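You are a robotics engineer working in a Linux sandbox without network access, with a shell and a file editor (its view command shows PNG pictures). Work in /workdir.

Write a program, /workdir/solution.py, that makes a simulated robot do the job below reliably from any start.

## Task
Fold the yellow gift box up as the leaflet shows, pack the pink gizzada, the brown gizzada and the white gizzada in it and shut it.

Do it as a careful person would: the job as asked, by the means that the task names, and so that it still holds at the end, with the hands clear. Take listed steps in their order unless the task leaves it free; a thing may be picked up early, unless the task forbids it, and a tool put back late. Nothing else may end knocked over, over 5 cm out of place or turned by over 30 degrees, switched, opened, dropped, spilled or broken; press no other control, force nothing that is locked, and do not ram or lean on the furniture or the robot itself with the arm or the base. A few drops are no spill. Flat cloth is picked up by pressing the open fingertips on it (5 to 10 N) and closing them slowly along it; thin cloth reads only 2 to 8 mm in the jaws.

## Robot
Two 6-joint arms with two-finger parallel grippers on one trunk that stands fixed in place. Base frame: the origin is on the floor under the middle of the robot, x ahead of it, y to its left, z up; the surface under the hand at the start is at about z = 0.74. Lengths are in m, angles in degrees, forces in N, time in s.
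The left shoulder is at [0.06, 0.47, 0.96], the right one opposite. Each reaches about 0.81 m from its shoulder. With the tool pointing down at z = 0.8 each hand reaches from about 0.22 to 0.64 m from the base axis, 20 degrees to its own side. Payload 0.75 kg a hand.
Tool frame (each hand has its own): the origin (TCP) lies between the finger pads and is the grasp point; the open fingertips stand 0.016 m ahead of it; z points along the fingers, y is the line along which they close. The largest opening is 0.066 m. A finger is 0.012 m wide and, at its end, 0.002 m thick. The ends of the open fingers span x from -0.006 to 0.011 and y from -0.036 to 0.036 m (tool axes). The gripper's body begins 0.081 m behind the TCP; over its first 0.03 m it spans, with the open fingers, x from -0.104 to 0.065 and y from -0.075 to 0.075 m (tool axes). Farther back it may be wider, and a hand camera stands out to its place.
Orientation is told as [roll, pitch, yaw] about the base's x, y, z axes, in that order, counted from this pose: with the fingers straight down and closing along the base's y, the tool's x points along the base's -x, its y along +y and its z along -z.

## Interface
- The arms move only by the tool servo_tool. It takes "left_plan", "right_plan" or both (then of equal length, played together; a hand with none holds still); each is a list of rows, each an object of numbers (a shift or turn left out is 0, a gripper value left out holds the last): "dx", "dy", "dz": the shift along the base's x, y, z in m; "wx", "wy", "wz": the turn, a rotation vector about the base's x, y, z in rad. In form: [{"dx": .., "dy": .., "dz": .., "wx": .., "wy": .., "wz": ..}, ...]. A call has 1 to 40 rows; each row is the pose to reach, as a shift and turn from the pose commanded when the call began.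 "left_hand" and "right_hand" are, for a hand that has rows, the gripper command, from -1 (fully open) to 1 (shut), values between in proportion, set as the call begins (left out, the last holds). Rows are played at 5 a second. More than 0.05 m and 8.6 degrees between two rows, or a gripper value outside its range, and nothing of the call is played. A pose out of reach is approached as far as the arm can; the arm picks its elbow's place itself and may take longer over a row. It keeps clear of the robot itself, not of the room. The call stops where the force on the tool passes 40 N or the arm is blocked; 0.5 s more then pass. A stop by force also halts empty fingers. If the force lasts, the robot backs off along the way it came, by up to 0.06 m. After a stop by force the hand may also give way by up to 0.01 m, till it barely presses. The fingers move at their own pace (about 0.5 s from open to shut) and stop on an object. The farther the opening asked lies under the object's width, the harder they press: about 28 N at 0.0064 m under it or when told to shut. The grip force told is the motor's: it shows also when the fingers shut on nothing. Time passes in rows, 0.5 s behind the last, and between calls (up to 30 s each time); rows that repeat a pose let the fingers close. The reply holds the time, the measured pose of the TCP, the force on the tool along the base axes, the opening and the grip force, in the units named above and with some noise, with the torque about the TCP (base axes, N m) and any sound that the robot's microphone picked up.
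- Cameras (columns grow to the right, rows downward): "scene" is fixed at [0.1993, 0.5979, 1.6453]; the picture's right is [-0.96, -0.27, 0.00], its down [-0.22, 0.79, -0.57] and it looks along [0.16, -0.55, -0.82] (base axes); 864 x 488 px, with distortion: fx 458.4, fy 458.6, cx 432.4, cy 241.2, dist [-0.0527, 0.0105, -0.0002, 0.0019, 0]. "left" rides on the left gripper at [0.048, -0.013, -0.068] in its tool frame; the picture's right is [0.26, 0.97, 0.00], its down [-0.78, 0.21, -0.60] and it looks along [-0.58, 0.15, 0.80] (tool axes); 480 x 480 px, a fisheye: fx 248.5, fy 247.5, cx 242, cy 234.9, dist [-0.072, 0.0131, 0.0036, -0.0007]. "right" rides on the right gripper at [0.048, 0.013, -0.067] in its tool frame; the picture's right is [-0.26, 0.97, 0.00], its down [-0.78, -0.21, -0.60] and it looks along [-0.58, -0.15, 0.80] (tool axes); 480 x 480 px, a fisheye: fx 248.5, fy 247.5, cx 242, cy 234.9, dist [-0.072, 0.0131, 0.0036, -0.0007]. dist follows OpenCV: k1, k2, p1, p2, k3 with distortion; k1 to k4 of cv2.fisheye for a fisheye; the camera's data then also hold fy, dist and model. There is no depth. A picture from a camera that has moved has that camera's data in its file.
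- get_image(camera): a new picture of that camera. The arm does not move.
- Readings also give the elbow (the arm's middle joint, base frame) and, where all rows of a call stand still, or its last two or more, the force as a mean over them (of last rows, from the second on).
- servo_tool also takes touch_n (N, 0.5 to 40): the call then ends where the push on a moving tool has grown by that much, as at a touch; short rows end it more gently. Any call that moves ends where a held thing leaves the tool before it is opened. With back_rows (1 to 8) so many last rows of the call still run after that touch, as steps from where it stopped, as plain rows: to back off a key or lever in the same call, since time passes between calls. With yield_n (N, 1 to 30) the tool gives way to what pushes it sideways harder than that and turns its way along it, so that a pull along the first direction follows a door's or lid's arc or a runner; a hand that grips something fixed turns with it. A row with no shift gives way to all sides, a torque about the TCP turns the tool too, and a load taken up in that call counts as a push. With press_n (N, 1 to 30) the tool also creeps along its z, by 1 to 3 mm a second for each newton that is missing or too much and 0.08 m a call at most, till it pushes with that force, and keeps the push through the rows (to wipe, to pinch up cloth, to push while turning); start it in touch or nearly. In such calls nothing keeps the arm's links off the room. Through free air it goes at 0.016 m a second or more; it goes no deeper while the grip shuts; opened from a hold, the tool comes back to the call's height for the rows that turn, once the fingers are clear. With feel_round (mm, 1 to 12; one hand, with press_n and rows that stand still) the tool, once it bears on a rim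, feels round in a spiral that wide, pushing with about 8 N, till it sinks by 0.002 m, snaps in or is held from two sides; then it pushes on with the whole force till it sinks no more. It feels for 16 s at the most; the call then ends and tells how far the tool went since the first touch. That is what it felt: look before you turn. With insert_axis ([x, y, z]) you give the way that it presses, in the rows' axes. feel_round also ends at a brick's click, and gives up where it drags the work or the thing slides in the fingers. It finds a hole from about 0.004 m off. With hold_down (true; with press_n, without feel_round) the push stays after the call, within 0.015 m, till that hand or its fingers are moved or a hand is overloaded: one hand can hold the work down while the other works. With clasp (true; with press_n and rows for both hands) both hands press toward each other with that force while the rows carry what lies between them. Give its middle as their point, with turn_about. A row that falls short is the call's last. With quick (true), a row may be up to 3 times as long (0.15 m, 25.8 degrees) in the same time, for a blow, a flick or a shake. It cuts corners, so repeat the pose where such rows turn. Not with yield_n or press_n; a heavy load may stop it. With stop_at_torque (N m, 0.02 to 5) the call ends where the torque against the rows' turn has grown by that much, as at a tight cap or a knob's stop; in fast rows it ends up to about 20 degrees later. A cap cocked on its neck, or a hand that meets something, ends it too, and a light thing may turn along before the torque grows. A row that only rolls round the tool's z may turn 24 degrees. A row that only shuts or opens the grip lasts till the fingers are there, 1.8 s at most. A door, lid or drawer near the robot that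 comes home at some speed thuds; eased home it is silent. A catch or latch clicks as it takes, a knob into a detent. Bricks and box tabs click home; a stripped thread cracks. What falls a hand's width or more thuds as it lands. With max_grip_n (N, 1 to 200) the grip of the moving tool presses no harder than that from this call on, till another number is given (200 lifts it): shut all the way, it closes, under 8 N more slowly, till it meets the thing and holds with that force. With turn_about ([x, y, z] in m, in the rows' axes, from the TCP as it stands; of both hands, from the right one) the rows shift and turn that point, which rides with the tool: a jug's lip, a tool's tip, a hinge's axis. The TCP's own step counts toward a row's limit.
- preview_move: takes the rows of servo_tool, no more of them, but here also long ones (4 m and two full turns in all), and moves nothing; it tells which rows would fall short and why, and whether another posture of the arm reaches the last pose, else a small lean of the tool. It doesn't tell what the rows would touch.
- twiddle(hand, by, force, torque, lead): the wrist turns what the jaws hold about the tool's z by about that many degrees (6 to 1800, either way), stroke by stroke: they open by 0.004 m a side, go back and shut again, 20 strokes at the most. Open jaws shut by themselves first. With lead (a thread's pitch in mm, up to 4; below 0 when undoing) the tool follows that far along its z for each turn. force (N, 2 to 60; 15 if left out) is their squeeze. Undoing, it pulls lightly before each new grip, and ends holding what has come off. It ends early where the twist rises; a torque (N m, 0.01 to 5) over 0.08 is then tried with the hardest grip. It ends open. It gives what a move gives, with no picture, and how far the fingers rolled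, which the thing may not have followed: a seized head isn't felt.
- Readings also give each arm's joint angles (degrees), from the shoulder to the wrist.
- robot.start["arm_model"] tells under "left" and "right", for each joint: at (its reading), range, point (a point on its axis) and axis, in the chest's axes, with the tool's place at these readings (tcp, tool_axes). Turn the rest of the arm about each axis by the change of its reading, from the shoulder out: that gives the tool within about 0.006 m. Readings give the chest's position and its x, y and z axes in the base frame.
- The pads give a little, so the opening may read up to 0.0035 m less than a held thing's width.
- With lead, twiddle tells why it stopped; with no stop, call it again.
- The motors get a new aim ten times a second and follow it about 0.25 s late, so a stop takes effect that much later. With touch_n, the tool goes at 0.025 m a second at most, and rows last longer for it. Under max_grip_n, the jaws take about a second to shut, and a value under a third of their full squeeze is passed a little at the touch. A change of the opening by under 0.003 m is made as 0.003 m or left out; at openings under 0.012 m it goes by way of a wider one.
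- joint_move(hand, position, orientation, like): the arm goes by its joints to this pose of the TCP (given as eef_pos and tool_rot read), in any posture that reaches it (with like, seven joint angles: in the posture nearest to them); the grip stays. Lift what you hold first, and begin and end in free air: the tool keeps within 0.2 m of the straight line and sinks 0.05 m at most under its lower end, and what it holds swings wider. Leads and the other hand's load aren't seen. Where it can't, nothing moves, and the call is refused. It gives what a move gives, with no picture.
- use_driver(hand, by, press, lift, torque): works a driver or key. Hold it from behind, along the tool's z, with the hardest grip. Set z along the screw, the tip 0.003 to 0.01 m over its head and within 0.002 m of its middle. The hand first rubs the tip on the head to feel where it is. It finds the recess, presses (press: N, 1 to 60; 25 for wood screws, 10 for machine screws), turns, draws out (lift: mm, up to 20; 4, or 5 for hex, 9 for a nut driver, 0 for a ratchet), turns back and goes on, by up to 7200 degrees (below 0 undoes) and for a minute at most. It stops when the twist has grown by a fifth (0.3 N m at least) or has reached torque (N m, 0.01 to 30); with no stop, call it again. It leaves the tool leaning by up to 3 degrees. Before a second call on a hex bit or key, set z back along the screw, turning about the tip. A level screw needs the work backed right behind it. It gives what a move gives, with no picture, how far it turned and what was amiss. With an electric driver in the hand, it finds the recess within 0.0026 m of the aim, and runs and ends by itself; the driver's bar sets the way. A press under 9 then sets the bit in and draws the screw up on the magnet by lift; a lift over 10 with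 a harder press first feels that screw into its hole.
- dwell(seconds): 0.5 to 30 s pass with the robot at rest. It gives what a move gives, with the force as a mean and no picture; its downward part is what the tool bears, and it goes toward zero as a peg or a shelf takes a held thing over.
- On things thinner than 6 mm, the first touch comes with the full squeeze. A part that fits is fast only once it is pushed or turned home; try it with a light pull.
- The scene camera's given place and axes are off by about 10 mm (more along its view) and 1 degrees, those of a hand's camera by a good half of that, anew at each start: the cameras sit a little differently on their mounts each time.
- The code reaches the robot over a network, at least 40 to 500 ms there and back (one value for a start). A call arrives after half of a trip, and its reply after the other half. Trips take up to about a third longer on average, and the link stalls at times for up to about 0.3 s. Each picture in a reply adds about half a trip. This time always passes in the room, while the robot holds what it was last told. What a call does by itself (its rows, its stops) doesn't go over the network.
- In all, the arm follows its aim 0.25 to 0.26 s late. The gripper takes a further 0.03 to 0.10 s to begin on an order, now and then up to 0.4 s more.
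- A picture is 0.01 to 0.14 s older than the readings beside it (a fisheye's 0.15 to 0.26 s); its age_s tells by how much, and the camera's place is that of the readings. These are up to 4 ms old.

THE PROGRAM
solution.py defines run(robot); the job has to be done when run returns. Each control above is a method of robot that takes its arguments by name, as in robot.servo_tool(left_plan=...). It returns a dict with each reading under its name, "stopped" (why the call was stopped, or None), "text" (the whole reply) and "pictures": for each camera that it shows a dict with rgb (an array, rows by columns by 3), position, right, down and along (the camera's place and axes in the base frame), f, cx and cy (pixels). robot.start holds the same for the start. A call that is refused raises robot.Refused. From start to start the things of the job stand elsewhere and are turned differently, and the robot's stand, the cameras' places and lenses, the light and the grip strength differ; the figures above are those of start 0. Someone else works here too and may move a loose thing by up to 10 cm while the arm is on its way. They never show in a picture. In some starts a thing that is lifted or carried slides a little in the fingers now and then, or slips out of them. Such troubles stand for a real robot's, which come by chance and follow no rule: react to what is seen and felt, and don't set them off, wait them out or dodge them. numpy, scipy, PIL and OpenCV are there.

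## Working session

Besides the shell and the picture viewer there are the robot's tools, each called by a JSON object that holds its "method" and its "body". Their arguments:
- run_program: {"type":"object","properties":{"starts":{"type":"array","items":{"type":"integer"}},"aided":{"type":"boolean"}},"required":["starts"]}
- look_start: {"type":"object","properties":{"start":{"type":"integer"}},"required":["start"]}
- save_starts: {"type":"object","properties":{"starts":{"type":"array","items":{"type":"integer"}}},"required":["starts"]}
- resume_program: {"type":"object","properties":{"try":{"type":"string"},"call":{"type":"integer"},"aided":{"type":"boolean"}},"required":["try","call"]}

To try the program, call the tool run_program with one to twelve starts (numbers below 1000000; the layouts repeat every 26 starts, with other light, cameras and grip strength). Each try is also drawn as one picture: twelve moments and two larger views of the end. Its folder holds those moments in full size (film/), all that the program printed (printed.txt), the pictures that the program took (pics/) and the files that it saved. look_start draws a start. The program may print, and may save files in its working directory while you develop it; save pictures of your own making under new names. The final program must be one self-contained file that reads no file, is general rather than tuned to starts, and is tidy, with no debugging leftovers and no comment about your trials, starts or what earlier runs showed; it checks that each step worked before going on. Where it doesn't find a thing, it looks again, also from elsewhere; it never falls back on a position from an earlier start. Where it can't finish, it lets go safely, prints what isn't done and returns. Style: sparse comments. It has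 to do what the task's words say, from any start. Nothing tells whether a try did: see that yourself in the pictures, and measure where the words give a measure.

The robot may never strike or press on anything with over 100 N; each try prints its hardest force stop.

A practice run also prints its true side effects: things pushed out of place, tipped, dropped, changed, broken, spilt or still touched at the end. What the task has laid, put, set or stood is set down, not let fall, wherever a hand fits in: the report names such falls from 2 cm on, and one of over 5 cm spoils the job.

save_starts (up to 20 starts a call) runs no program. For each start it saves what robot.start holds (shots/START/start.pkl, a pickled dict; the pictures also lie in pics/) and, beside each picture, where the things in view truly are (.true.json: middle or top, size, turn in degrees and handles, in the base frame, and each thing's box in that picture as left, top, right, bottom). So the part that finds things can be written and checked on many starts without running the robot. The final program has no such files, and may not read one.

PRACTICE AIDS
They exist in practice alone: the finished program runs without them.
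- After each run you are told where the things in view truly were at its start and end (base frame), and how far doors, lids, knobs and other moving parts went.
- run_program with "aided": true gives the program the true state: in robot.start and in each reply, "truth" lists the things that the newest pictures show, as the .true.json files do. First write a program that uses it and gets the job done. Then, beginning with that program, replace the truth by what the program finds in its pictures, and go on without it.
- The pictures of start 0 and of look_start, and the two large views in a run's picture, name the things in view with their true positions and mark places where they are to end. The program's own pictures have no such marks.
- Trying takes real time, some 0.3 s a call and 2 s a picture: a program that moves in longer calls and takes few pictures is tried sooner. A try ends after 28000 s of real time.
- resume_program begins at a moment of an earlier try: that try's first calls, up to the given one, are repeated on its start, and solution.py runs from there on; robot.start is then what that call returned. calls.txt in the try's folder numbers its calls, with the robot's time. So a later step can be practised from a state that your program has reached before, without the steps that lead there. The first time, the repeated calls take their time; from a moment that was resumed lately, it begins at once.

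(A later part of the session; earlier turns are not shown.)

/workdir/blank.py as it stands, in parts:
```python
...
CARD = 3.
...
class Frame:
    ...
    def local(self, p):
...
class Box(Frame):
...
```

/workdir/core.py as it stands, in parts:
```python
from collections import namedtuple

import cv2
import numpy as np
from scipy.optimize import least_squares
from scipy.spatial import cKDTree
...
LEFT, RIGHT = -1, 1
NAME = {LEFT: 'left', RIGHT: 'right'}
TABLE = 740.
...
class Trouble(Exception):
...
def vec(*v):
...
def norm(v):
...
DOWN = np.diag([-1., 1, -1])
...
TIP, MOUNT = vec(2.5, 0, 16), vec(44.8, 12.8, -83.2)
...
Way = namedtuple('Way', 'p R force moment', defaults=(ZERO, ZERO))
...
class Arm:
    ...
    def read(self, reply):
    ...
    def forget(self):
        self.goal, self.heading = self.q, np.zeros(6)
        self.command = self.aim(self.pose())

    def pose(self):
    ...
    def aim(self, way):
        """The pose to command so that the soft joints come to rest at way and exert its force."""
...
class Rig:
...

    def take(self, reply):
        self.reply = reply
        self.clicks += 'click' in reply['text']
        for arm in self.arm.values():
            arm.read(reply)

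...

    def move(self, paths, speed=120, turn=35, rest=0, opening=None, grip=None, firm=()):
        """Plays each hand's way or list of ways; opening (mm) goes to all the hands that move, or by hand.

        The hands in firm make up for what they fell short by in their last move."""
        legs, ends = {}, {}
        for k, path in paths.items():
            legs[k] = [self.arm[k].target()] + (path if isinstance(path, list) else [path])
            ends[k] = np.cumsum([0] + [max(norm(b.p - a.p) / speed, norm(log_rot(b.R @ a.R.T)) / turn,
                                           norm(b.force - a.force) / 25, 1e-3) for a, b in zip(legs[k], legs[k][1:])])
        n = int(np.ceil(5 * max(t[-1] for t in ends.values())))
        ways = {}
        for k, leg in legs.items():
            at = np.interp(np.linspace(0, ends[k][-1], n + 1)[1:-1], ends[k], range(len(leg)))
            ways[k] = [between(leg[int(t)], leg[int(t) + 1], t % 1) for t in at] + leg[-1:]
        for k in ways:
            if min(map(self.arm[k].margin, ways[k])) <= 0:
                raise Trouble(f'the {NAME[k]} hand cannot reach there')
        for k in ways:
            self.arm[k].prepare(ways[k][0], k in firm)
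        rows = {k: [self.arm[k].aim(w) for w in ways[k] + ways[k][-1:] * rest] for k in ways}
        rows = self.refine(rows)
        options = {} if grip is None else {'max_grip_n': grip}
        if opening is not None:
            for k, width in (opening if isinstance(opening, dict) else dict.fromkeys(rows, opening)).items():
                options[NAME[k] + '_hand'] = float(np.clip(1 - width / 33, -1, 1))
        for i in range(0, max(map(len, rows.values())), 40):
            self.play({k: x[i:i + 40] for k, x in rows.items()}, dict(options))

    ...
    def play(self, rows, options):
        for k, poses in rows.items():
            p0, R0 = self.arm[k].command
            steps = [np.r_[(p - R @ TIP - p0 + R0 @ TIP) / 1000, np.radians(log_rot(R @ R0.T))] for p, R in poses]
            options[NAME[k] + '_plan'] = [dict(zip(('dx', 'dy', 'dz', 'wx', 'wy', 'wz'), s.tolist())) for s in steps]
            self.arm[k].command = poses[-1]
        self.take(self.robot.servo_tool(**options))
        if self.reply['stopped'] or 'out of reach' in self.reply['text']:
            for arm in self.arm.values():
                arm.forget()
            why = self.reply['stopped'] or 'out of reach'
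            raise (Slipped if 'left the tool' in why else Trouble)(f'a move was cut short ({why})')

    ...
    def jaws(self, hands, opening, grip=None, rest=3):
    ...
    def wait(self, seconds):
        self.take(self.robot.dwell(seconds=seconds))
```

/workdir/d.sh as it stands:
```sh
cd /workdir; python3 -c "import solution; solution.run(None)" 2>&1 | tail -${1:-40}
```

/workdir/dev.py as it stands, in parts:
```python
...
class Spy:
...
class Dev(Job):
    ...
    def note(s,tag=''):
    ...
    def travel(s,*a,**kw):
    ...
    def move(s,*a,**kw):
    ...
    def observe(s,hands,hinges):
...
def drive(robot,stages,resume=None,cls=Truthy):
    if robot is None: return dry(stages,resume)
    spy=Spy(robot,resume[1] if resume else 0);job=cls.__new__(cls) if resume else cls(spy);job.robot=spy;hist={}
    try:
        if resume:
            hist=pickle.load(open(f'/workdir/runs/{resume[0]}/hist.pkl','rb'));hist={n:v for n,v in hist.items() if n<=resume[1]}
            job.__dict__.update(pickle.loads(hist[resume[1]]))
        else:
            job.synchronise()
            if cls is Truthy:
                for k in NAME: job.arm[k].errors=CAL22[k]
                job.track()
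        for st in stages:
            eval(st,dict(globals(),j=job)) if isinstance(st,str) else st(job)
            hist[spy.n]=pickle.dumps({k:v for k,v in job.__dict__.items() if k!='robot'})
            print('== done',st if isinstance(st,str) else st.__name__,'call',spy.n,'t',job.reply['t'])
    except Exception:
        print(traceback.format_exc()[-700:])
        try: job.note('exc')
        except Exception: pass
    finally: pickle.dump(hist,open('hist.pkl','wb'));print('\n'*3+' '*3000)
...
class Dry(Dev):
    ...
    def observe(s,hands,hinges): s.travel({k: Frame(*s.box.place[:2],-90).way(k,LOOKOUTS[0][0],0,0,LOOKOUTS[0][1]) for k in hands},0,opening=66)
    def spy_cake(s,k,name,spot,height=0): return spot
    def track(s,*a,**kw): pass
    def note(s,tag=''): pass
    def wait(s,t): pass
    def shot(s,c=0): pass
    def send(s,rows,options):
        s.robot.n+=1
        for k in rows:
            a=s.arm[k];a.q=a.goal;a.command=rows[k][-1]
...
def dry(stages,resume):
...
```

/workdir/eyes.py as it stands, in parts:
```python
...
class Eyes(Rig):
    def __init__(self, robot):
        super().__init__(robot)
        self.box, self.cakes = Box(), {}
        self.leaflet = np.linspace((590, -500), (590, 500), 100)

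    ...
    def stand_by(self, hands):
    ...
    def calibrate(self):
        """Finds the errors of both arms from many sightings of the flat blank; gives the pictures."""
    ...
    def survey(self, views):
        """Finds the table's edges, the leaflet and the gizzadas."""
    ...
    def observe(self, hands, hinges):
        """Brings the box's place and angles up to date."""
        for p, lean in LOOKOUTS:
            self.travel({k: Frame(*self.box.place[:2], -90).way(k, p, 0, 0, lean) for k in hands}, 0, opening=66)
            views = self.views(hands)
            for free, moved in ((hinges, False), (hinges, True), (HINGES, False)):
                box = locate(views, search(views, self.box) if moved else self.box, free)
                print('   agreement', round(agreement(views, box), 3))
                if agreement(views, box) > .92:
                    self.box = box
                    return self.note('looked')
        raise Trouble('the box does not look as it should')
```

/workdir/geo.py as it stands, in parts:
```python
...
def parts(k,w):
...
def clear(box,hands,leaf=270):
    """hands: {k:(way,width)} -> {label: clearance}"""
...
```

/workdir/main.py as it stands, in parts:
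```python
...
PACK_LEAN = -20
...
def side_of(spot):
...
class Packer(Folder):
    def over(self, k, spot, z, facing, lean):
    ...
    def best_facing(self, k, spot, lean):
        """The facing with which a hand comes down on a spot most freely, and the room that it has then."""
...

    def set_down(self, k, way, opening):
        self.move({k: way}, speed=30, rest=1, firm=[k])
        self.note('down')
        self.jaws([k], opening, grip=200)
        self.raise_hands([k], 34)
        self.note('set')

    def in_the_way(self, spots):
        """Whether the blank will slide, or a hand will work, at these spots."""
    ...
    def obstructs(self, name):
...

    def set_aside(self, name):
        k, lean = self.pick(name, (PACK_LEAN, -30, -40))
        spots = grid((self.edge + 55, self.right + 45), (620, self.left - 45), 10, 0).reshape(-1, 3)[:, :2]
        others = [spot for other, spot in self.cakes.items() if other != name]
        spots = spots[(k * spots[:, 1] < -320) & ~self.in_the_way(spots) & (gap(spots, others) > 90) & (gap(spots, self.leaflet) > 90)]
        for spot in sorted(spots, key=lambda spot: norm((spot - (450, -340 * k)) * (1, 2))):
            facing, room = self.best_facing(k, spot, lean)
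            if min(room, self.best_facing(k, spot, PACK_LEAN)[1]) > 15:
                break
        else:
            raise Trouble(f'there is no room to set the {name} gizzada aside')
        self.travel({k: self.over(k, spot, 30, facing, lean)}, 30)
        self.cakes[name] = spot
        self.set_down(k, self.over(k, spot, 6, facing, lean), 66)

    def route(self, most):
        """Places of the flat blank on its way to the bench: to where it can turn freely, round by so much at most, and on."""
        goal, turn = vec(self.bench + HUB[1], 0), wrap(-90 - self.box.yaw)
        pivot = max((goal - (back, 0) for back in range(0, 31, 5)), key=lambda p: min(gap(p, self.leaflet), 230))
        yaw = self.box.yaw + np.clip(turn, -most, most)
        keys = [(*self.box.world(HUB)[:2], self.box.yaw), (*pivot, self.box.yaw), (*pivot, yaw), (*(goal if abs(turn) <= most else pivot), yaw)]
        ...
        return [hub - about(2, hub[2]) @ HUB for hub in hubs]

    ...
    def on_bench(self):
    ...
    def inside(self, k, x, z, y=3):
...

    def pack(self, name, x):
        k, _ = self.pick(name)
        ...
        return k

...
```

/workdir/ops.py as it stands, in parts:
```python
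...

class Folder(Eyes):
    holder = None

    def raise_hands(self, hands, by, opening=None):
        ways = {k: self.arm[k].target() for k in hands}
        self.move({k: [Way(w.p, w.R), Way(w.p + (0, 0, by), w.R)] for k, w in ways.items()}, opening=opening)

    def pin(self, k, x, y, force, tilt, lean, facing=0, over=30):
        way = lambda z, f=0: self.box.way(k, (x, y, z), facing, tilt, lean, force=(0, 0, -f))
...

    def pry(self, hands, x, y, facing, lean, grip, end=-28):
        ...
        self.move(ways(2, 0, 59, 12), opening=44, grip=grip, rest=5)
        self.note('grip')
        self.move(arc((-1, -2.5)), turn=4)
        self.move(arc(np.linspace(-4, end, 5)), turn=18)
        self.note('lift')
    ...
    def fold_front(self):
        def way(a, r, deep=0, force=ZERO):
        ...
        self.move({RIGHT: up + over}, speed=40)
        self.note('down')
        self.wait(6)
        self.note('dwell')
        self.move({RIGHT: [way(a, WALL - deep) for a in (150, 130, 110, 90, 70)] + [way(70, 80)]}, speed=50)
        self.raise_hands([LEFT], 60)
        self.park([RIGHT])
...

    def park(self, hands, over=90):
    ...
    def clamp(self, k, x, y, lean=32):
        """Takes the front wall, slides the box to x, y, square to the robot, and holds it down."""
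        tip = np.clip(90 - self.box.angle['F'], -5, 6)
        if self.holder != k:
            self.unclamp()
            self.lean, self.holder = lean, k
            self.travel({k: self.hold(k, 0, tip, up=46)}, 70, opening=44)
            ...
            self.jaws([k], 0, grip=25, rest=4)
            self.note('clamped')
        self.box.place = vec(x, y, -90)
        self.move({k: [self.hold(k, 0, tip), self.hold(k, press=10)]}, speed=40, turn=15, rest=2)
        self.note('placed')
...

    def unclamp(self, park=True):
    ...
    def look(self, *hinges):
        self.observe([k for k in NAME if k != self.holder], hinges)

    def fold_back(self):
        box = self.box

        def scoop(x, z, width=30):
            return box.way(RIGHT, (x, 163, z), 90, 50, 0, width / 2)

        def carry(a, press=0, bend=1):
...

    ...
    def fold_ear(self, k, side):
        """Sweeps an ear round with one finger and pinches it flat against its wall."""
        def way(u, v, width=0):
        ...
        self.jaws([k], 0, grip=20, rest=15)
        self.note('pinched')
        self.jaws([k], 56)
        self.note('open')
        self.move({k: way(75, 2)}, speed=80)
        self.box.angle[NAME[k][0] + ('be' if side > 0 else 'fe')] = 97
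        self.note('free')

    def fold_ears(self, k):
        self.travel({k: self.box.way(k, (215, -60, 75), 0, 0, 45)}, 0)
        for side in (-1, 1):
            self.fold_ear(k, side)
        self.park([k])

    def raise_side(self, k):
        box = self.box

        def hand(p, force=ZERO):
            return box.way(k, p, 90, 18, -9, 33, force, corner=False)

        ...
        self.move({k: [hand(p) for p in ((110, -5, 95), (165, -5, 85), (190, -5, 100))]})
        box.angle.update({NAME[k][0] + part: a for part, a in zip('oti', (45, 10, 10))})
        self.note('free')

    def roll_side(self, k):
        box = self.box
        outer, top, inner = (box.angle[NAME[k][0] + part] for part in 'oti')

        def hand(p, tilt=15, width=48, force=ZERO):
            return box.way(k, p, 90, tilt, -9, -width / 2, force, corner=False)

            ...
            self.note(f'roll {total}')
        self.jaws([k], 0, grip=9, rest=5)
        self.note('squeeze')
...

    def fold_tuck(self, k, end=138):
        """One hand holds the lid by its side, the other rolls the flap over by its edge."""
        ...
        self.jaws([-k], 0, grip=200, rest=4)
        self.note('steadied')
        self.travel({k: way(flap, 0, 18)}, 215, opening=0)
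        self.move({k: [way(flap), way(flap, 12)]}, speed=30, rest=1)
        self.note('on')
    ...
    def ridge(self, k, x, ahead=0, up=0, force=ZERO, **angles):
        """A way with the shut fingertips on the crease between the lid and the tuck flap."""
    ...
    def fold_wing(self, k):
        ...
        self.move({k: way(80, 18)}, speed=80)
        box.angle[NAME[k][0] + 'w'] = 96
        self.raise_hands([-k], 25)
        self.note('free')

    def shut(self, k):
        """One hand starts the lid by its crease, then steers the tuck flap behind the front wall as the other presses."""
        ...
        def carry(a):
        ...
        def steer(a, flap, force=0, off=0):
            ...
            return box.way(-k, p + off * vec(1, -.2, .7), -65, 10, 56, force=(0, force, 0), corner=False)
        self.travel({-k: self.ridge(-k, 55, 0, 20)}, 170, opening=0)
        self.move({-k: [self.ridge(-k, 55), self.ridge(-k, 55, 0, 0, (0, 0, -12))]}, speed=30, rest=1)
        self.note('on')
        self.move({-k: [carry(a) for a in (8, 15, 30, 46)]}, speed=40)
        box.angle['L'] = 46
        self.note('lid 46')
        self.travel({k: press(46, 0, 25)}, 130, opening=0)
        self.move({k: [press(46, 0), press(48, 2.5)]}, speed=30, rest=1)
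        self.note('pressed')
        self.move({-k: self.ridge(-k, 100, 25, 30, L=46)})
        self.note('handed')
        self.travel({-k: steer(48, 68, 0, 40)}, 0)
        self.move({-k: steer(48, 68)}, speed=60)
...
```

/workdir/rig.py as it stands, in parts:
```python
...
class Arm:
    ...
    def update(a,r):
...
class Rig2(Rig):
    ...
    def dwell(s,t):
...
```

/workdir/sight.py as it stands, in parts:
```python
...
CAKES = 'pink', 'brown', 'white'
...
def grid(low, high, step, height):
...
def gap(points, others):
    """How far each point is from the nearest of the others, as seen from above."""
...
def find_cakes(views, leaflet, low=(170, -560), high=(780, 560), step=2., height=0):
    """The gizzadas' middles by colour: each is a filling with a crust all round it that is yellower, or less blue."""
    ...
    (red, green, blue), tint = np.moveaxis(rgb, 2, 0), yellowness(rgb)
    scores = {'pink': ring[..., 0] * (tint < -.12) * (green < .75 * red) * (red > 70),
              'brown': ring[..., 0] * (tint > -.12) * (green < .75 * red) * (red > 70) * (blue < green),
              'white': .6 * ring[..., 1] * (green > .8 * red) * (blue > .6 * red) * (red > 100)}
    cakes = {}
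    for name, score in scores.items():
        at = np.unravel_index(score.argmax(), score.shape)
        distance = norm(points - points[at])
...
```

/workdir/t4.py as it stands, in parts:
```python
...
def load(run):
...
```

View /workdir/m.png

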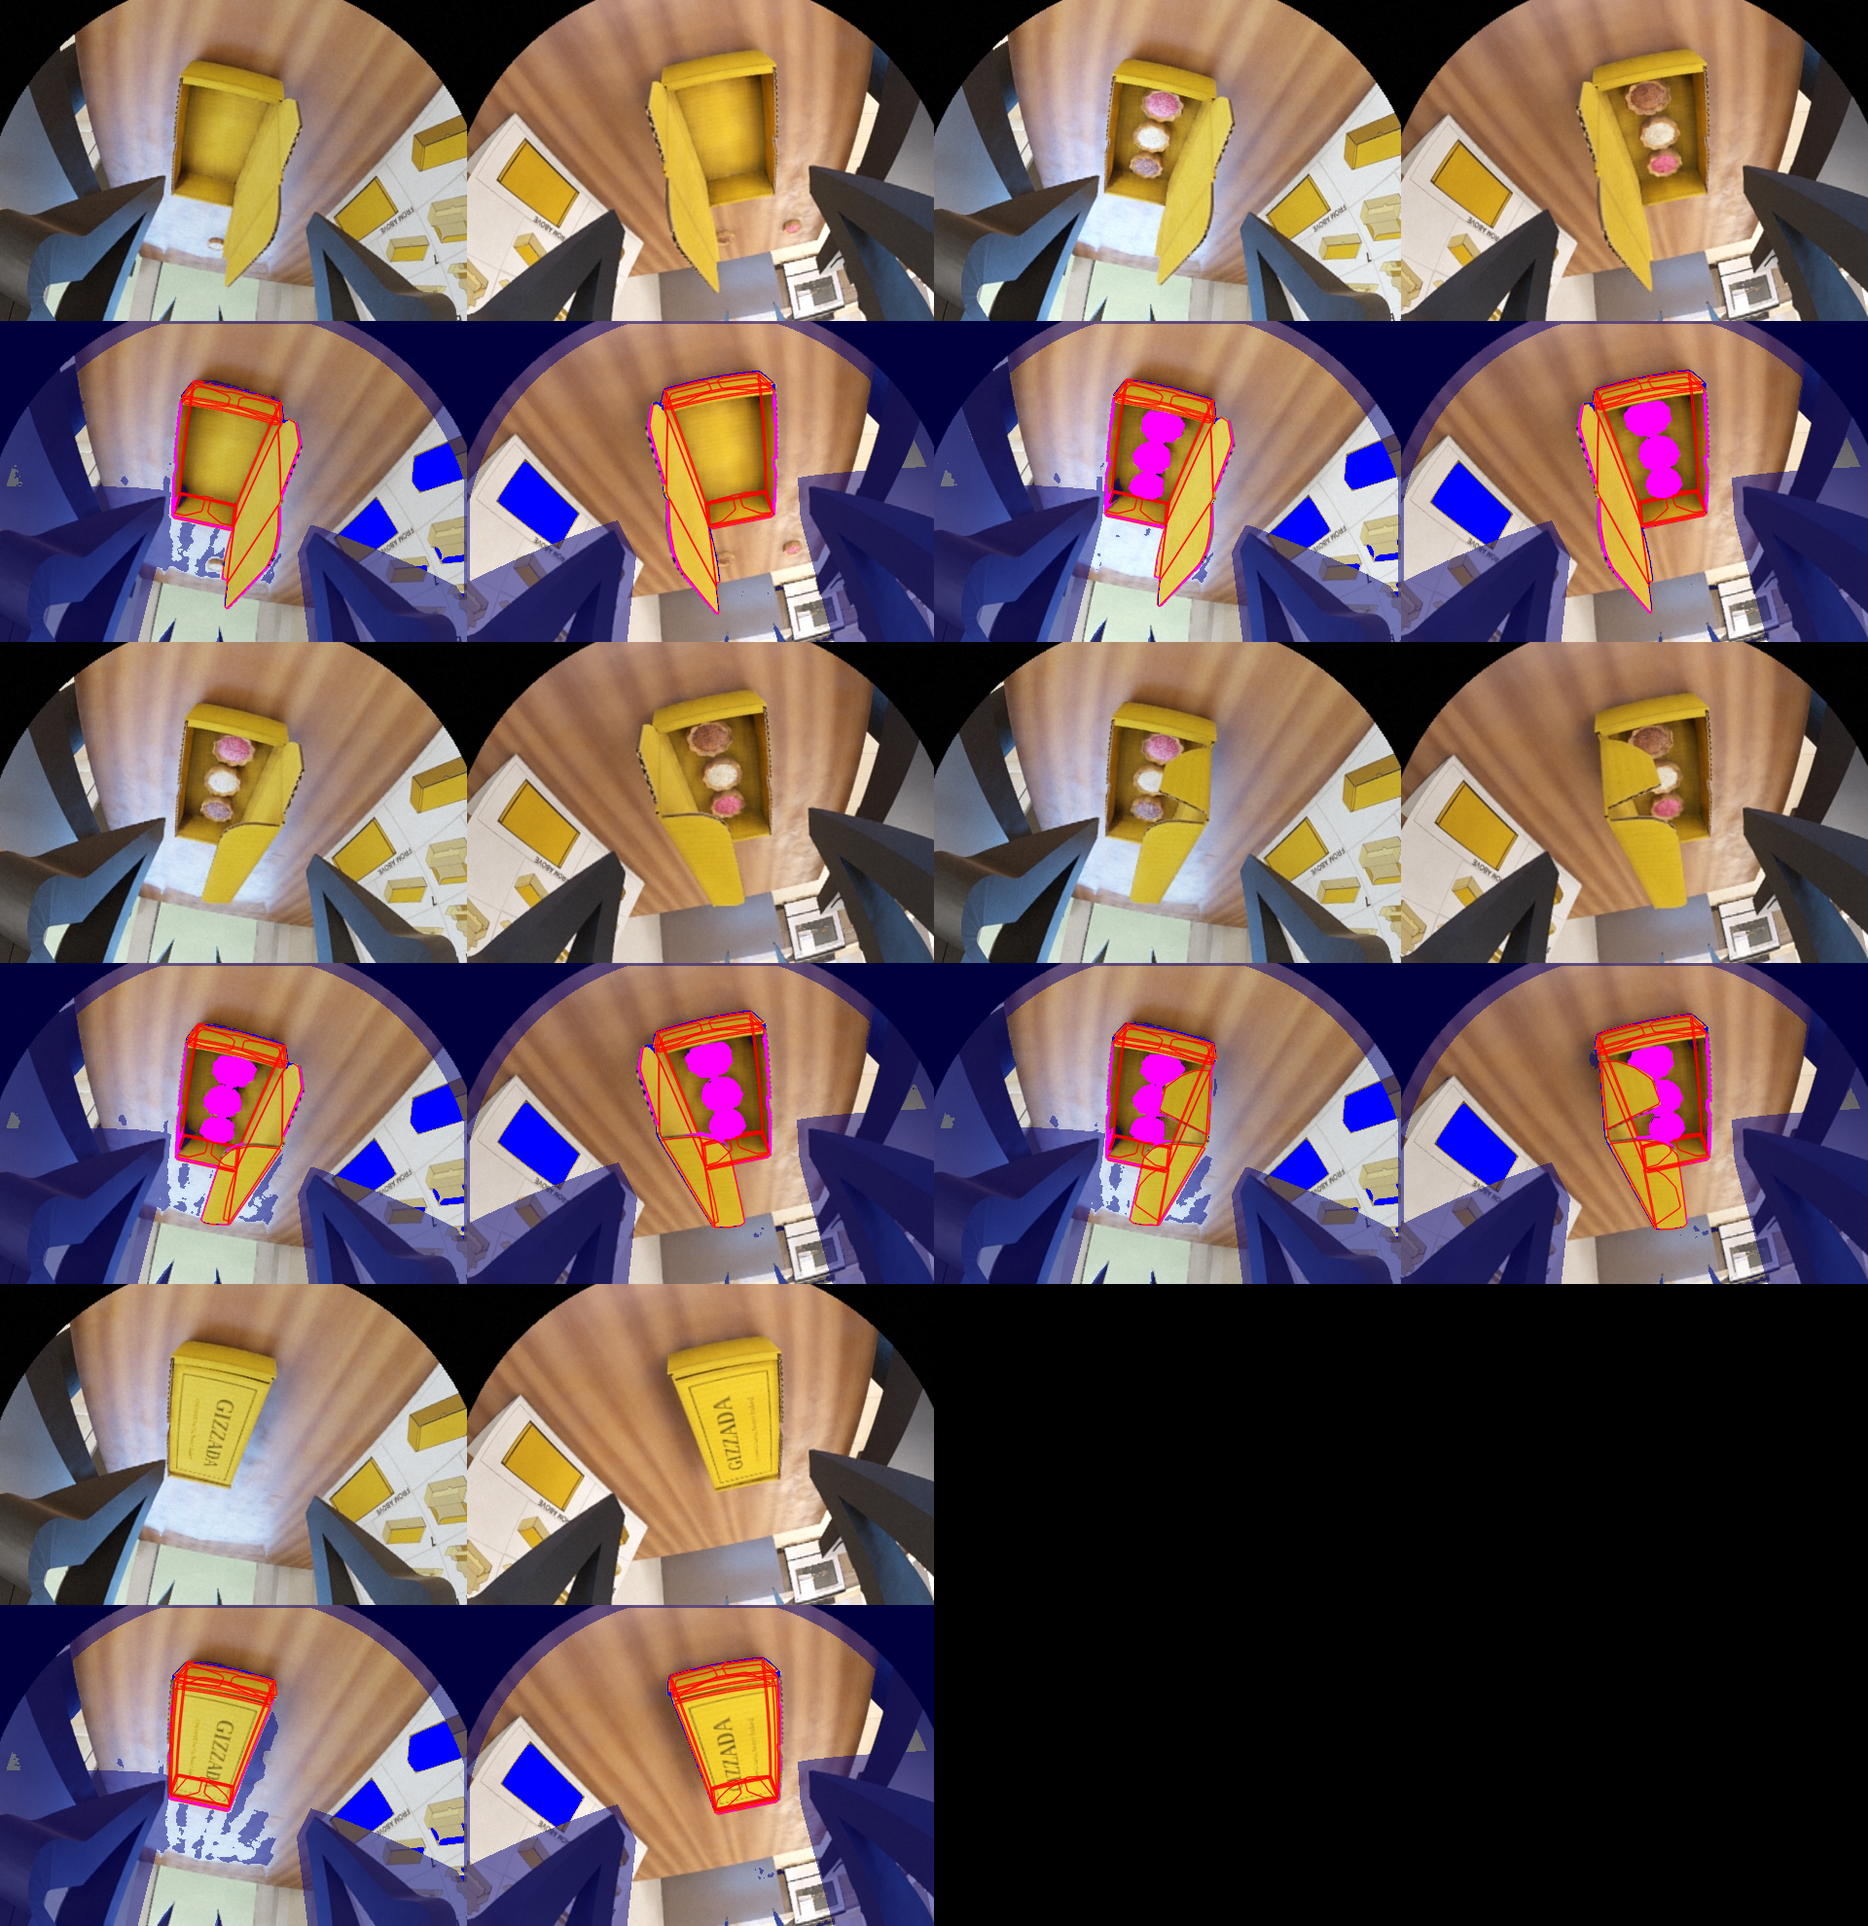

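```bash
cd /workdir && cp main.py old/main6.py && cp ops.py old/ops6.py && cp eyes.py old/eyes6.py && cp core.py old/core6.py && python3 - <<'E'
def sub(f,*pairs):
    s=open(f).read()
    for a,b in pairs:
        assert a in s,(f,a)
        s=s.replace(a,b)
    open(f,'w').write(s)
s=open('core.py').read()
i=s.index("    def take(self, reply):");j=s.index("    def move(self, paths")
s=s[:i]+'''    def call(self, control, **arguments):
        try:
            self.reply = getattr(self.robot, control)(**arguments)
        except self.robot.Refused as refusal:
            raise Trouble(f'a move was refused ({refusal})') from None
        self.clicks += 'click' in self.reply['text']
        for arm in self.arm.values():
            arm.read(self.reply)

    def synchronise(self, hands):
        """Rows count from the commanded pose, which is known exactly only after an absolute move."""
        for k in hands:
            arm = self.arm[k]
            if not arm.synchronised:
                now, arm.goal = arm.pose(), arm.q
                p, R = arm.aim(Way(now.p + (0, 0, 5), now.R))
                rpy = Rotation.from_matrix(R @ DOWN).as_euler('xyz', degrees=True)
                self.call('joint_move', hand=NAME[k], position=list((p - R @ TIP) / 1000), orientation=list(rpy))
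                arm.command, arm.synchronised = (p, R), True

'''+s[j:]
open('core.py','w').write(s)
sub('core.py',("from collections import namedtuple","from collections import Counter, namedtuple"),
("self.goal, self.heading = self.q, np.zeros(6)","self.goal, self.heading, self.synchronised = self.q, np.zeros(6), False"),
("""            self.arm[k].command = poses[-1]
        self.take(self.robot.servo_tool(**options))
""","""        self.call('servo_tool', **options)
        for k, poses in rows.items():
            self.arm[k].command = poses[-1]
"""),("self.take(self.robot.dwell(seconds=seconds))","self.call('dwell', seconds=seconds)"))

sub('sight.py',("""              'brown': ring[..., 0] * (tint > -.12) * (green < .75 * red) * (red > 70) * (blue < green),
              'white': .6 * ring[..., 1] * (green > .8 * red) * (blue > .6 * red) * (red > 100)}
    cakes = {}
    for name, score in scores.items():
""","""              'white': .6 * ring[..., 1] * (green > .82 * red) * (blue > .6 * red) * (red > 100),
              'brown': ring[..., 0] * (tint > -.12) * (green < .82 * red) * (red > 70)}
    cakes = {}
    for name, score in scores.items():
        for other in cakes.values():
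            score[norm(points[..., :2] - other) < 30] = 0
"""),("(tint < -.12) * (green < .75 * red)","(tint < -.12) * (green < .82 * red)"))

sub('eyes.py',("        self.box, self.cakes = Box(), {}\n","        self.box, self.cakes = Box(), {}\n"),
("            views = self.views(hands)\n            for free","            self.synchronise(hands)\n            views = self.views(hands)\n            for free"),
("                    return self.note('looked')\n","                    self.note('looked')\n                    return views\n"),
('"""Brings the box\'s place and angles up to date."""','"""Brings the box\'s place and angles up to date; gives the pictures."""'))

sub('ops.py',("        self.observe([k for k","        return self.observe([k for k"),
("""            self.note('clamped')
""","""            self.note('clamped')
            self.feel(k, 1, 'the front wall')
"""),
("""    def pin(self""","""    def feel(self, k, layers, what):
        if not CARD * layers - 2.3 < self.arm[k].width < CARD * layers + 3:
            raise Trouble(f'the {NAME[k]} hand has not got {what}')

    def pin(self"""),
("""        self.note('grip')
        self.move({RIGHT: [carry(a) for""","""        self.note('grip')
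        self.feel(RIGHT, 1, 'the wing')
        self.move({RIGHT: [carry(a) for"""),
("""        self.note('pinched')
        self.jaws([k], 56)
""","""        self.note('pinched')
        self.feel(k, 2, 'the ear')
        self.jaws([k], 56)
"""),
("""        self.note('dwell')
        self.move({k: way(-22, 18)}""","""        self.note('dwell')
        self.feel(k, 2, 'the wing')
        self.move({k: way(-22, 18)}"""),
("""        self.note('steadied')
""","""        self.note('steadied')
        self.feel(-k, 1, 'the lid')
"""),
("""    def fold_ears(self, k):
        self.travel({k: self.box.way(k, (215, -60, 75), 0, 0, 45)}, 0)
        for side in (-1, 1):
            self.fold_ear(k, side)
""","""    def fold_ears(self, k):
        self.clamp(-k, self.station, -10)
        self.travel({k: self.box.way(k, (215, -60, 75), 0, 0, 45)}, 0)
        for side, ear in zip((-1, 1), parts(k, 'fe', 'be')):
            if self.box.angle[ear] < 80:
                self.fold_ear(k, side)
                self.box.angle[ear] = 96
"""),
("        self.box.angle[NAME[k][0] + ('be' if side > 0 else 'fe')] = 97\n",""),
("""    def fold_back(self):
        box = self.box
""","""    def fold_back(self):
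        \"\"\"Hoists the front to get a finger under the wing, and swings the lid over by that, the back wall with it.\"\"\"
        self.clamp(LEFT, self.bench, -20, 10)
        box = self.box
"""),
("""    def raise_side(self, k):
        box = self.box
""","""    def raise_side(self, k):
        \"\"\"Hoists the box to get a finger under the end of the side strip, and stands the strip up.\"\"\"
        self.clamp(-k, self.station, -10)
        box = self.box
"""),
("""    def roll_side(self, k):
        box = self.box
        outer, top, inner = (box.angle[NAME[k][0] + part] for part in 'oti')
""","""    def roll_side(self, k):
        \"\"\"Rolls the side strip over the ears with one finger, the other following outside the wall.\"\"\"
        self.clamp(-k, self.station, -10)
        box, clicks = self.box, self.clicks
        outer, top, inner = map(box.angle.get, parts(k, *'oti'))
"""),
("box.angle.update({NAME[k][0] + part: a for part, a in zip('oti', (45, 10, 10))})","box.angle.update(zip(parts(k, *'oti'), (45, 14, 2)))"),
("box.angle[NAME[k][0] + 'w'] = 96\n        self.raise_hands([-k], 25)\n","box.angle.update(zip(parts(k, 'w'), [96]))\n        self.raise_hands([-k], 25)\n        self.park([-k], 175)\n        self.park([k], 0)\n"),
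("SWEEP =","""def parts(k, *names):
    return [NAME[k][0] + name for name in names]


SWEEP ="""),
("""        if self.holder != k:
            self.unclamp()
""","""        if self.holder == k and norm(self.box.place[:2] - (x, y)) < 10:
            return
        if self.holder != k:
            self.unclamp()
"""),
)
s=open('ops.py').read()
i=s.index("        self.jaws([k], 0, grip=9, rest=5)");j=s.index("    def fold_tuck")
s=s[:i]+'''        self.seat_side(k, clicks)

    def pinch_side(self, k, z, press=0):
        return self.box.way(k, (105, -5, z), 90, -3, -9, force=(0, 0, -press), corner=False)

    def seat_side(self, k, clicks):
        """Pinches the double wall and presses it down till its tab clicks into the floor."""
        self.jaws([k], 0, grip=9, rest=5)
        self.note('squeeze')
        self.move({k: self.pinch_side(k, 17)}, rest=2, turn=15)
        self.note('level')
        for z, press in ((16, 10), (13, 18), (10, 24), (7, 28)):
            self.move({k: self.pinch_side(k, z, press)}, rest=3)
            self.note('down')
            if self.clicks > clicks:
                self.latched.add(k)
                break
        self.move({k: self.pinch_side(k, 12)})
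        self.jaws([k], 44)
        self.raise_hands([k], 65)
        self.park([k])
        self.box.angle.update(zip(parts(k, 'o', 't', 'i', 'fe', 'be'), (90, 80, 99, 90, 90)))
        self.note('free')

    def reseat_side(self, k):
        self.clamp(-k, self.station, -10)
        self.travel({k: self.pinch_side(k, 75)}, 0, opening=44)
        self.move({k: self.pinch_side(k, 17)}, speed=60)
        self.seat_side(k, self.clicks)

'''+s[j:]
s=s.replace('''class Folder(Eyes):
    holder = None

''','''class Folder(Eyes):
    def __init__(self, robot):
        super().__init__(robot)
        self.holder, self.latched = None, set()

''')
s=s.replace('''        self.travel({-k: self.ridge(-k, 55, 0, 20)}, 170, opening=0)
        self.move({-k: [self.ridge(-k, 55), self.ridge(-k, 55, 0, 0, (0, 0, -12))]}, speed=30, rest=1)
        self.note('on')
        self.move({-k: [carry(a) for a in (8, 15, 30, 46)]}, speed=40)
        box.angle['L'] = 46
        self.note('lid 46')
        self.travel({k: press(46, 0, 25)}, 130, opening=0)
        self.move({k: [press(46, 0), press(48, 2.5)]}, speed=30, rest=1)
        self.note('pressed')
        self.move({-k: self.ridge(-k, 100, 25, 30, L=46)})
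''','''        start = box.angle['L']
        self.park(NAME, 0)
        if start < 40:
            self.travel({-k: self.ridge(-k, 55, 0, 20)}, 170, opening=0)
            self.move({-k: [self.ridge(-k, 55), carry(start)]}, speed=30, rest=1)
            self.note('on')
            self.move({-k: [carry(a) for a in (8, 15, 30, 46) if a > start]}, speed=40)
            box.angle['L'] = 46
            self.note('lid 46')
        self.travel({k: press(46, 0, 25)}, 130, opening=0)
        self.move({k: [press(46, 0), press(48, 2.5)]}, speed=30, rest=1)
        self.note('pressed')
        if start < 40:
            self.move({-k: self.ridge(-k, 100, 25, 30, L=46)})
''').replace("self.travel({-k: steer(48, 68, 0, 40)}, 0)","self.travel({-k: steer(48, 68, 0, 40)}, 0, opening=0)")
open('ops.py','w').write(s)

s=open('main.py').read()
i=s.index("    def spy_cake");j=s.index("    def set_down")
s=s[:i]+'''    def spy_cake(self, k, name, spot):
        return find_cakes(self.views([k]), self.leaflet, spot - 60, spot + 60, 1.).get(name)

    def pick(self, k, name, lean):
        """Takes a gizzada gently by its crust, after a close look at it."""
        for _ in range(3):
            spot = self.cakes.pop(name)
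            facing = self.best_facing(k, spot, lean)[0]
            self.travel({k: self.over(k, spot, 42, facing, lean)}, 60, opening=66)
            seen = self.spy_cake(k, name, spot)
            if seen is None:
                raise Trouble(f'the {name} gizzada is no longer there')
            if norm(seen - spot) < 12:
                break
            self.cakes[name] = seen
        self.move({k: [self.over(k, seen, z, facing, lean) for z in (28, 7)]}, speed=50, rest=1)
        self.note('round')
        self.jaws([k], 36, grip=3.5, rest=7)
        self.note('gripped')
        self.move({k: self.over(k, seen, 30, facing, lean)}, speed=50)
        self.note('lifted')
        self.feel_cake(k)

    def feel_cake(self, k):
        if not 39 < self.arm[k].width < 55:
            raise Trouble(f'the {NAME[k]} hand has not got the gizzada')

'''+s[j:]
s=s.replace("""        self.note('down')
        self.jaws([k], opening""","""        self.note('down')
        self.feel_cake(k)
        self.jaws([k], opening""")
i=s.index("    def set_aside");j=s.index("    def route")
s=s[:i]+'''    def set_aside(self, name):
        k = side_of(self.cakes[name])
        lean = max((PACK_LEAN, -30, -40), key=lambda lean: min(self.best_facing(k, self.cakes[name], lean)[1], 15))
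        spots = grid((self.edge + 55, self.right + 45), (620, self.left - 45), 10, 0).reshape(-1, 3)[:, :2]
        others = [(0, 0)] + [spot for other, spot in self.cakes.items() if other != name]
        spots = spots[(k * spots[:, 1] < -320) & ~self.in_the_way(spots) & (gap(spots, others) > 90) & (gap(spots, self.leaflet) > 90)]
        for spot in sorted(spots, key=lambda spot: norm((spot - (450, -340 * k)) * (1, 2))):
            facing, room = self.best_facing(k, spot, lean)
            if min(room, self.best_facing(k, spot, PACK_LEAN)[1]) > 15:
                break
        else:
            raise Trouble(f'there is no room to set the {name} gizzada aside')
        self.pick(k, name, lean)
        self.travel({k: self.over(k, spot, 30, facing, lean)}, 30)
        self.set_down(k, self.over(k, spot, 6, facing, lean), 66)
        self.cakes[name] = spot

'''+s[j:]
i=s.index("    def pack(self")
s=s[:i]+'''    def passage(self, k, x):
        """Ways from beside the box, over its wall, to above its inside."""
        return [self.inside(k, k * 180, 72, -25), self.inside(k, x, 72, -15), self.inside(k, x, 66)]

    def slot(self):
        """Where along the box the next gizzada is to go, and where fingers can go down to make room there."""
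        taken = sorted(self.packed.values())
        if not taken:
            return -44, -44
        if len(taken) == 2 and taken[1] - taken[0] > 66:
            return 0, np.mean(taken)
        side = -1 if np.mean(taken) > 0 else 1
        return 44 * side, side * max(44, max(side * x for x in taken) + 38)

    def spread(self, slot, entry):
        """Parts the gizzadas in the box with the backs of the fingers."""
        k = LEFT
        self.travel({k: self.inside(k, k * 200, 72, -30)}, 0, opening=0)
        self.move({k: self.passage(k, entry) + [self.inside(k, entry, 36)]})
        self.move({k: [self.inside(k, entry, 11), self.inside(k, slot, 11)]}, speed=40, firm=[k])
        for width in (24, 34, 44, 52):
            self.jaws([k], width, rest=1)
        self.note('spread')
        self.jaws([k], 40)
        self.move({k: self.passage(k, slot)[::-1]})

    def pack(self, name, slot):
        k = side_of(self.cakes[name])
        self.pick(k, name, PACK_LEAN)
        self.travel({k: self.inside(k, k * 200, 40, -30)}, 30)
        self.move({k: self.passage(k, slot)})
        self.move({k: self.inside(k, slot, 26)}, speed=50, firm=[k])
        self.set_down(k, self.inside(k, slot, CARD + 6), 57)
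        self.move({k: self.passage(k, slot)[::-1]})

    def count_cakes(self, views):
        """Notes the gizzadas that lie in the open box."""
        middle = self.box.place[:2]
        found = find_cakes(views, self.leaflet, middle - 105, middle + 105, 1.5, CARD)
        places = {name: self.box.local(vec(*spot, 0)) for name, spot in found.items()}
        self.packed = {name: p[0] for name, p in places.items() if abs(p[0]) < 90 and abs(p[1]) < 40}


# ---------------------------------------------------------------- the job

class Job(Packer):
    task = 'find the things on the table'

    def prepare(self):
        self.synchronise(NAME)
        self.survey(self.calibrate())
        self.packed = {}
        self.bench = max(352, self.edge + 120)
        self.station = max(395, self.bench)

    def next_fold(self):
        angle = self.box.angle
        if not self.latched:
            if angle['F'] < 5:
                for name in CAKES:
                    if name not in self.cakes:
                        return f'find the {name} gizzada', (), self.seek, name
                    if self.obstructs(name):
                        return f'set the {name} gizzada aside', (), self.set_aside, name
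                if not self.on_bench():
                    return 'square the blank up', (), self.drag
                return 'lift the front wall', ['F'], self.lift_front
            if angle['F'] < 72:
                return 'fold the front wall', ('F', 'lfe', 'rfe'), self.fold_front
            if angle['B'] < 72:
                return 'fold the back wall', ('B', 'L', 'rw', 'lbe', 'rbe'), self.fold_back
        for k in (RIGHT, LEFT):
            if k not in self.latched and min(map(angle.get, parts(k, 'fe', 'be'))) < 80:
                return f'fold the {NAME[k]} ears in', parts(k, 'fe', 'be'), self.fold_ears, k
        for k in (LEFT, RIGHT):
            strip = parts(k, *'oti')
            if angle[strip[0]] < 25:
                return f'raise the {NAME[k]} side', strip, self.raise_side, k
            if angle[strip[0]] < 72:
                self.latched.discard(k)
                return f'roll the {NAME[k]} side in', strip, self.roll_side, k
            if k not in self.latched:
                return f'press the {NAME[k]} side home', strip, self.reseat_side, k

    def next_packing(self):
        if self.holder or norm(self.box.place[:2] - (self.station, 20)) > 30 and self.box.angle['T'] < 30:
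            return 'stand the box in the middle', (), self.centre
        for name in CAKES:
            if name not in self.packed:
                slot, entry = self.slot()
                if name not in self.cakes:
                    return f'find the {name} gizzada', (), self.seek, name
                if any(abs(x - slot) < 54 for x in self.packed.values()):
                    return f'make room for the {name} gizzada', (), self.spread, slot, entry
                return f'pack the {name} gizzada', (), self.pack, name, slot

    def next_closing(self):
        angle = self.box.angle
        if angle['L'] < 25:
            if angle['T'] < 68:
                return 'fold the tuck flap', 'LT', self.fold_tuck, RIGHT
            for k in NAME:
                if angle[parts(k, 'w')[0]] < 85:
                    return f'fold the {NAME[k]} wing', parts(k, 'w'), self.fold_wing, k
        if angle['L'] < 84:
            return 'shut the lid', 'LT', self.shut, RIGHT

    def centre(self):
        self.clamp(LEFT, self.station, 20)
        self.unclamp()

    def let_go(self):
        """Opens the hands, draws them back along their fingers and lifts them clear."""
        self.holder = None
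        for k, arm in self.arm.items():
            now = arm.pose()
            if now.p[2] < TABLE + 195:
                back = now.p - 55 * now.R[:, 2]
                aside = vec(back[0], -k * max(-k * back[1], 170 - k * self.box.place[1]), TABLE + 205)
                with suppress(Trouble):
                    self.move({k: now}, opening=np.clip(arm.width + 14, 28, 66), grip=200, rest=3)
                for p in (back, vec(*back[:2], max(back[2], TABLE + 90)), aside):
                    with suppress(Trouble):
                        self.move({k: Way(p, now.R)}, speed=60)

    def attempt(self, hinges, action, *arguments):
        try:
            action(*arguments)
        except Trouble as trouble:
            print(f'While trying to {self.task}: {trouble}.')
            self.let_go()
        views = self.look(*hinges)
        if len(self.latched) == 2 and not self.holder and self.box.angle['T'] < 30 and self.box.angle['L'] < 25:
            self.count_cakes(views)

    def work(self):
        attempts = Counter()
        while step := self.next_fold() or self.next_packing() or self.next_closing():
            self.task = step[0]
            attempts[self.task] += 1
            if attempts[self.task] > 5:
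                raise Trouble('several attempts have failed')
            self.attempt(*step[1:])


def run(robot):
    job = Job(robot)
    try:
        job.prepare()
        job.work()
        print('The box is folded, packed and shut.')
    except Trouble as trouble:
        job.let_go()
        print(f'Not done: could not {job.task} ({trouble}), so the box is not folded, packed and shut.')
'''
open('main.py','w').write(s)
sub('core.py',("\n\nimport cv2","\nfrom contextlib import suppress\n\nimport cv2"))

s=open('dev.py').read()
s=s.replace("job.synchronise()","pass")
s=s.replace("def spy_cake(s,k,name,spot,height=0)","def spy_cake(s,k,name,spot)")
s+='''
def whole(robot,resume=None,pre=(),stop=None):
    spy=Spy(robot,resume[1] if resume else 0);job=Dev.__new__(Dev) if resume else Dev(spy);job.robot=spy;hist={}
    def save(tag):
        hist[spy.n]=pickle.dumps({k:v for k,v in job.__dict__.items() if k not in('robot','attempt')})
        print('==',tag,'call',spy.n,'t',job.reply['t'],flush=True)
    def attempt(*a):
        save(job.task)
        if stop and stop in job.task: raise SystemExit
        Job.attempt(job,*a)
    try:
        if resume:
            hist=pickle.load(open(f'/workdir/runs/{resume[0]}/hist.pkl','rb'));hist={n:v for n,v in hist.items() if n<=resume[1]}
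            job.__dict__.update(pickle.loads(hist[resume[1]]))
        else: job.prepare();job.note()
        for st in pre: eval(st,dict(globals(),j=job))
        job.attempt=attempt
        job.work();save('SUCCESS');job.note()
    except SystemExit: pass
    except Exception:
        print('== FAILED',traceback.format_exc()[-500:])
        try: job.note('exc')
        except Exception: pass
    finally: pickle.dump(hist,open('hist.pkl','wb'));print('\\n'*3+' '*3000)
'''
s=s.replace("    def wait(s,t): pass\n","    def wait(s,t): pass\n    def feel(s,*a): pass\n    def count_cakes(s,v): s.packed={n:x for n,x in zip(CAKES,(-59,59,0)) if n not in s.cakes}\n    def seat_side(s,k,c): super().seat_side(k,-1)\n")
open('dev.py','w').write(s)
E
cat > solution.py <<'E'
import sys; sys.path.insert(0,'/workdir')
from dev import *
def run(robot):
    if robot is None:
        return dry(['j.__dict__.update(packed={},bench=352,station=395,edge=190,left=450,right=-500,cakes=dict(pink=vec(450,335),brown=vec(360,345),white=vec(450,-345)),leaflet=np.linspace((620,-200),(620,200),40)),setattr(j.box,"place",vec(352,0,-90)),j.stand_by(NAME),j.look()','setattr(j,"attempt",lambda *a:(print(j.task),Job.attempt(j,*a))),j.work(),j.spread(0,5),j.reseat_side(LEFT)'],None)
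    whole(robot)
E
./d.sh 200 | grep -v "hover\|short" | sed 's/[LR].f[-+]\/F=-[05]//g; s/[LR].cam\/\(L\|lw\|rw\)=[345]//g' | grep -v '~ [0-9]* *$' | cut -c1-170
```

```text
== dry j.__dict__.update(packed={},bench=352,station=395,edge=190,left=450,right=-500,cakes=dict(pink=vec(450,335),brown=vec(360,345),white=vec(450,-345)),leaflet=np.lins
lift the front wall
fold the front wall
fold the back wall
   ~ 27 L.f+/F=-2 L.f-/F=-2
   ~ 34 R.f+/rw=-1
fold the right ears in
   ~ 55 L.f-/F=-2 L.f+/F=-1
   ~ 63 L.f-/F=-2 L.f+/F=-1
   ~ 65 R.rail/rw=6
   ~ 69 L.f-/F=-2 L.f+/F=-1
fold the left ears in
   ~ 79 R.f-/F=-2 R.f+/F=-2
   ~ 87 R.f-/F=-2 R.f+/F=-2
   ~ 89 L.rail/lw=6
   ~ 93 R.f-/F=-2 R.f+/F=-2
raise the left side
   ~ 104 R.f-/F=-2 R.f+/F=-2
roll the left side in
   ~ 122 R.f-/F=-2 R.f+/F=-2
raise the right side
   ~ 132 L.f-/F=-2 L.f+/F=-1
   ~ 133 L.f-/F=-2 L.f+/F=-1 R.joint6=7
   ~ 134 R.joint6=7
   ~ 142 L.f-/F=-2 L.f+/F=-1
roll the right side in
   ~ 160 L.f-/F=-2 L.f+/F=-1
stand the box in the middle
   ~ 163 L.f+/F=-2 L.f-/F=-2
pack the pink gizzada
pack the brown gizzada
pack the white gizzada
fold the tuck flap
   ~ 208 L.f+/lw=-3 L.f+/L=-2 L.f-/lw=-2 L.f-/L=-2
fold the left wing
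   ~ 225 R.f+/T=-2 R.f-/T=-1 R.f+/L=-1 R.f-/L=0
fold the right wing
   ~ 241 L.f-/T=-2 L.f+/T=-2 L.f-/L=-1 L.f+/L=0
shut the lid
   ~ 259 L.f-/T=-1 L.f-/L=-1 L.f+/L=-0 L.f+/T=0 R.f+/L=3 R.f-/L=3 R.f+/T=3 R.f-/T=4
   ~ 262 R.f+/L=-3 R.f-/L=-2
   ~ 271 L.body/stand=7
   ~ 272 R.f+/L=-0 R.f-/L=-0
   ~ 292 R.cam/L=8
   ~ 293 R.f-/L=-11 R.f-/T=-8 R.f+/T=-3 R.f-/F=-2 R.f+/F=-2 R.f-/rw=2
   ~ 302 R.f-/L=-11 R.f-/T=-8 R.f+/T=-3 R.f-/F=-2 R.f+/F=-2 R.f-/rw=2
== dry setattr(j,"attempt",lambda *a:(print(j.task),Job.attempt(j,*a))),j.work(),j.spread(0,5),j.reseat_side(LEFT) 302
```

```bash
cd /workdir && grep -n "start = box.angle\['L'\]" -A22 ops.py; ./d.sh 200 | grep -A3 "shut the lid"; cat > t11.py <<'E'
from dev import *
import solution
Dev.margin=12
solution.run(None)
E
python3 t11.py | grep -A3 "shut the lid"
```

```text
392:        start = box.angle['L']
393-        self.park(NAME, 0)
394-        if start < 40:
395-            self.travel({-k: self.ridge(-k, 55, 0, 20)}, 170, opening=0)
396-            self.move({-k: [self.ridge(-k, 55), carry(start)]}, speed=30, rest=1)
397-            self.note('on')
398-            self.move({-k: [carry(a) for a in (8, 15, 30, 46) if a > start]}, speed=40)
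399-            box.angle['L'] = 46
400-            self.note('lid 46')
401-        self.travel({k: press(46, 0, 25)}, 130, opening=0)
402-        self.move({k: [press(46, 0), press(48, 2.5)]}, speed=30, rest=1)
403-        self.note('pressed')
404-        if start < 40:
405-            self.move({-k: self.ridge(-k, 100, 25, 30, L=46)})
406-        self.note('handed')
407-        self.travel({-k: steer(48, 68, 0, 40)}, 0, opening=0)
408-        self.move({-k: steer(48, 68)}, speed=60)
409-        self.note('before')
410-        for a, flap, force in ((48, 95, 2), (50, 110, 3.5), (55, 111, 3.5), (60, 111, 3.5), (65, 110, 4), (70, 109, 5), (73, 108, 5)):
411-            box.angle['L'] = a
412-            self.move({k: press(a), -k: steer(a, flap, force)}, speed=25, firm=NAME)
413-            self.note(f'lid {a}')
414-        self.move({-k: [steer(73, 85), steer(73, 85, 0, 60)]})
shut the lid
   ~ 259 L.f-/T=-1 L.f-/L=-1 L.f+/L=-0 L.f+/T=0 R.f+/L=3 R.f-/L=3 R.f+/T=3 R.f-/T=4
   ~ 262 R.f+/L=-3 R.f-/L=-2
   ~ 271 L.body/stand=7
shut the lid
   ~ 259 L.f-/T=-1 L.f-/L=-1 L.f+/L=-0 L.f+/T=0 R.f+/L=3 R.f-/L=3 R.f+/T=3 R.f-/T=4
   ~ 260 L.rail/R.d405=11
   ~ 262 R.f+/L=-3 R.f-/L=-2
```

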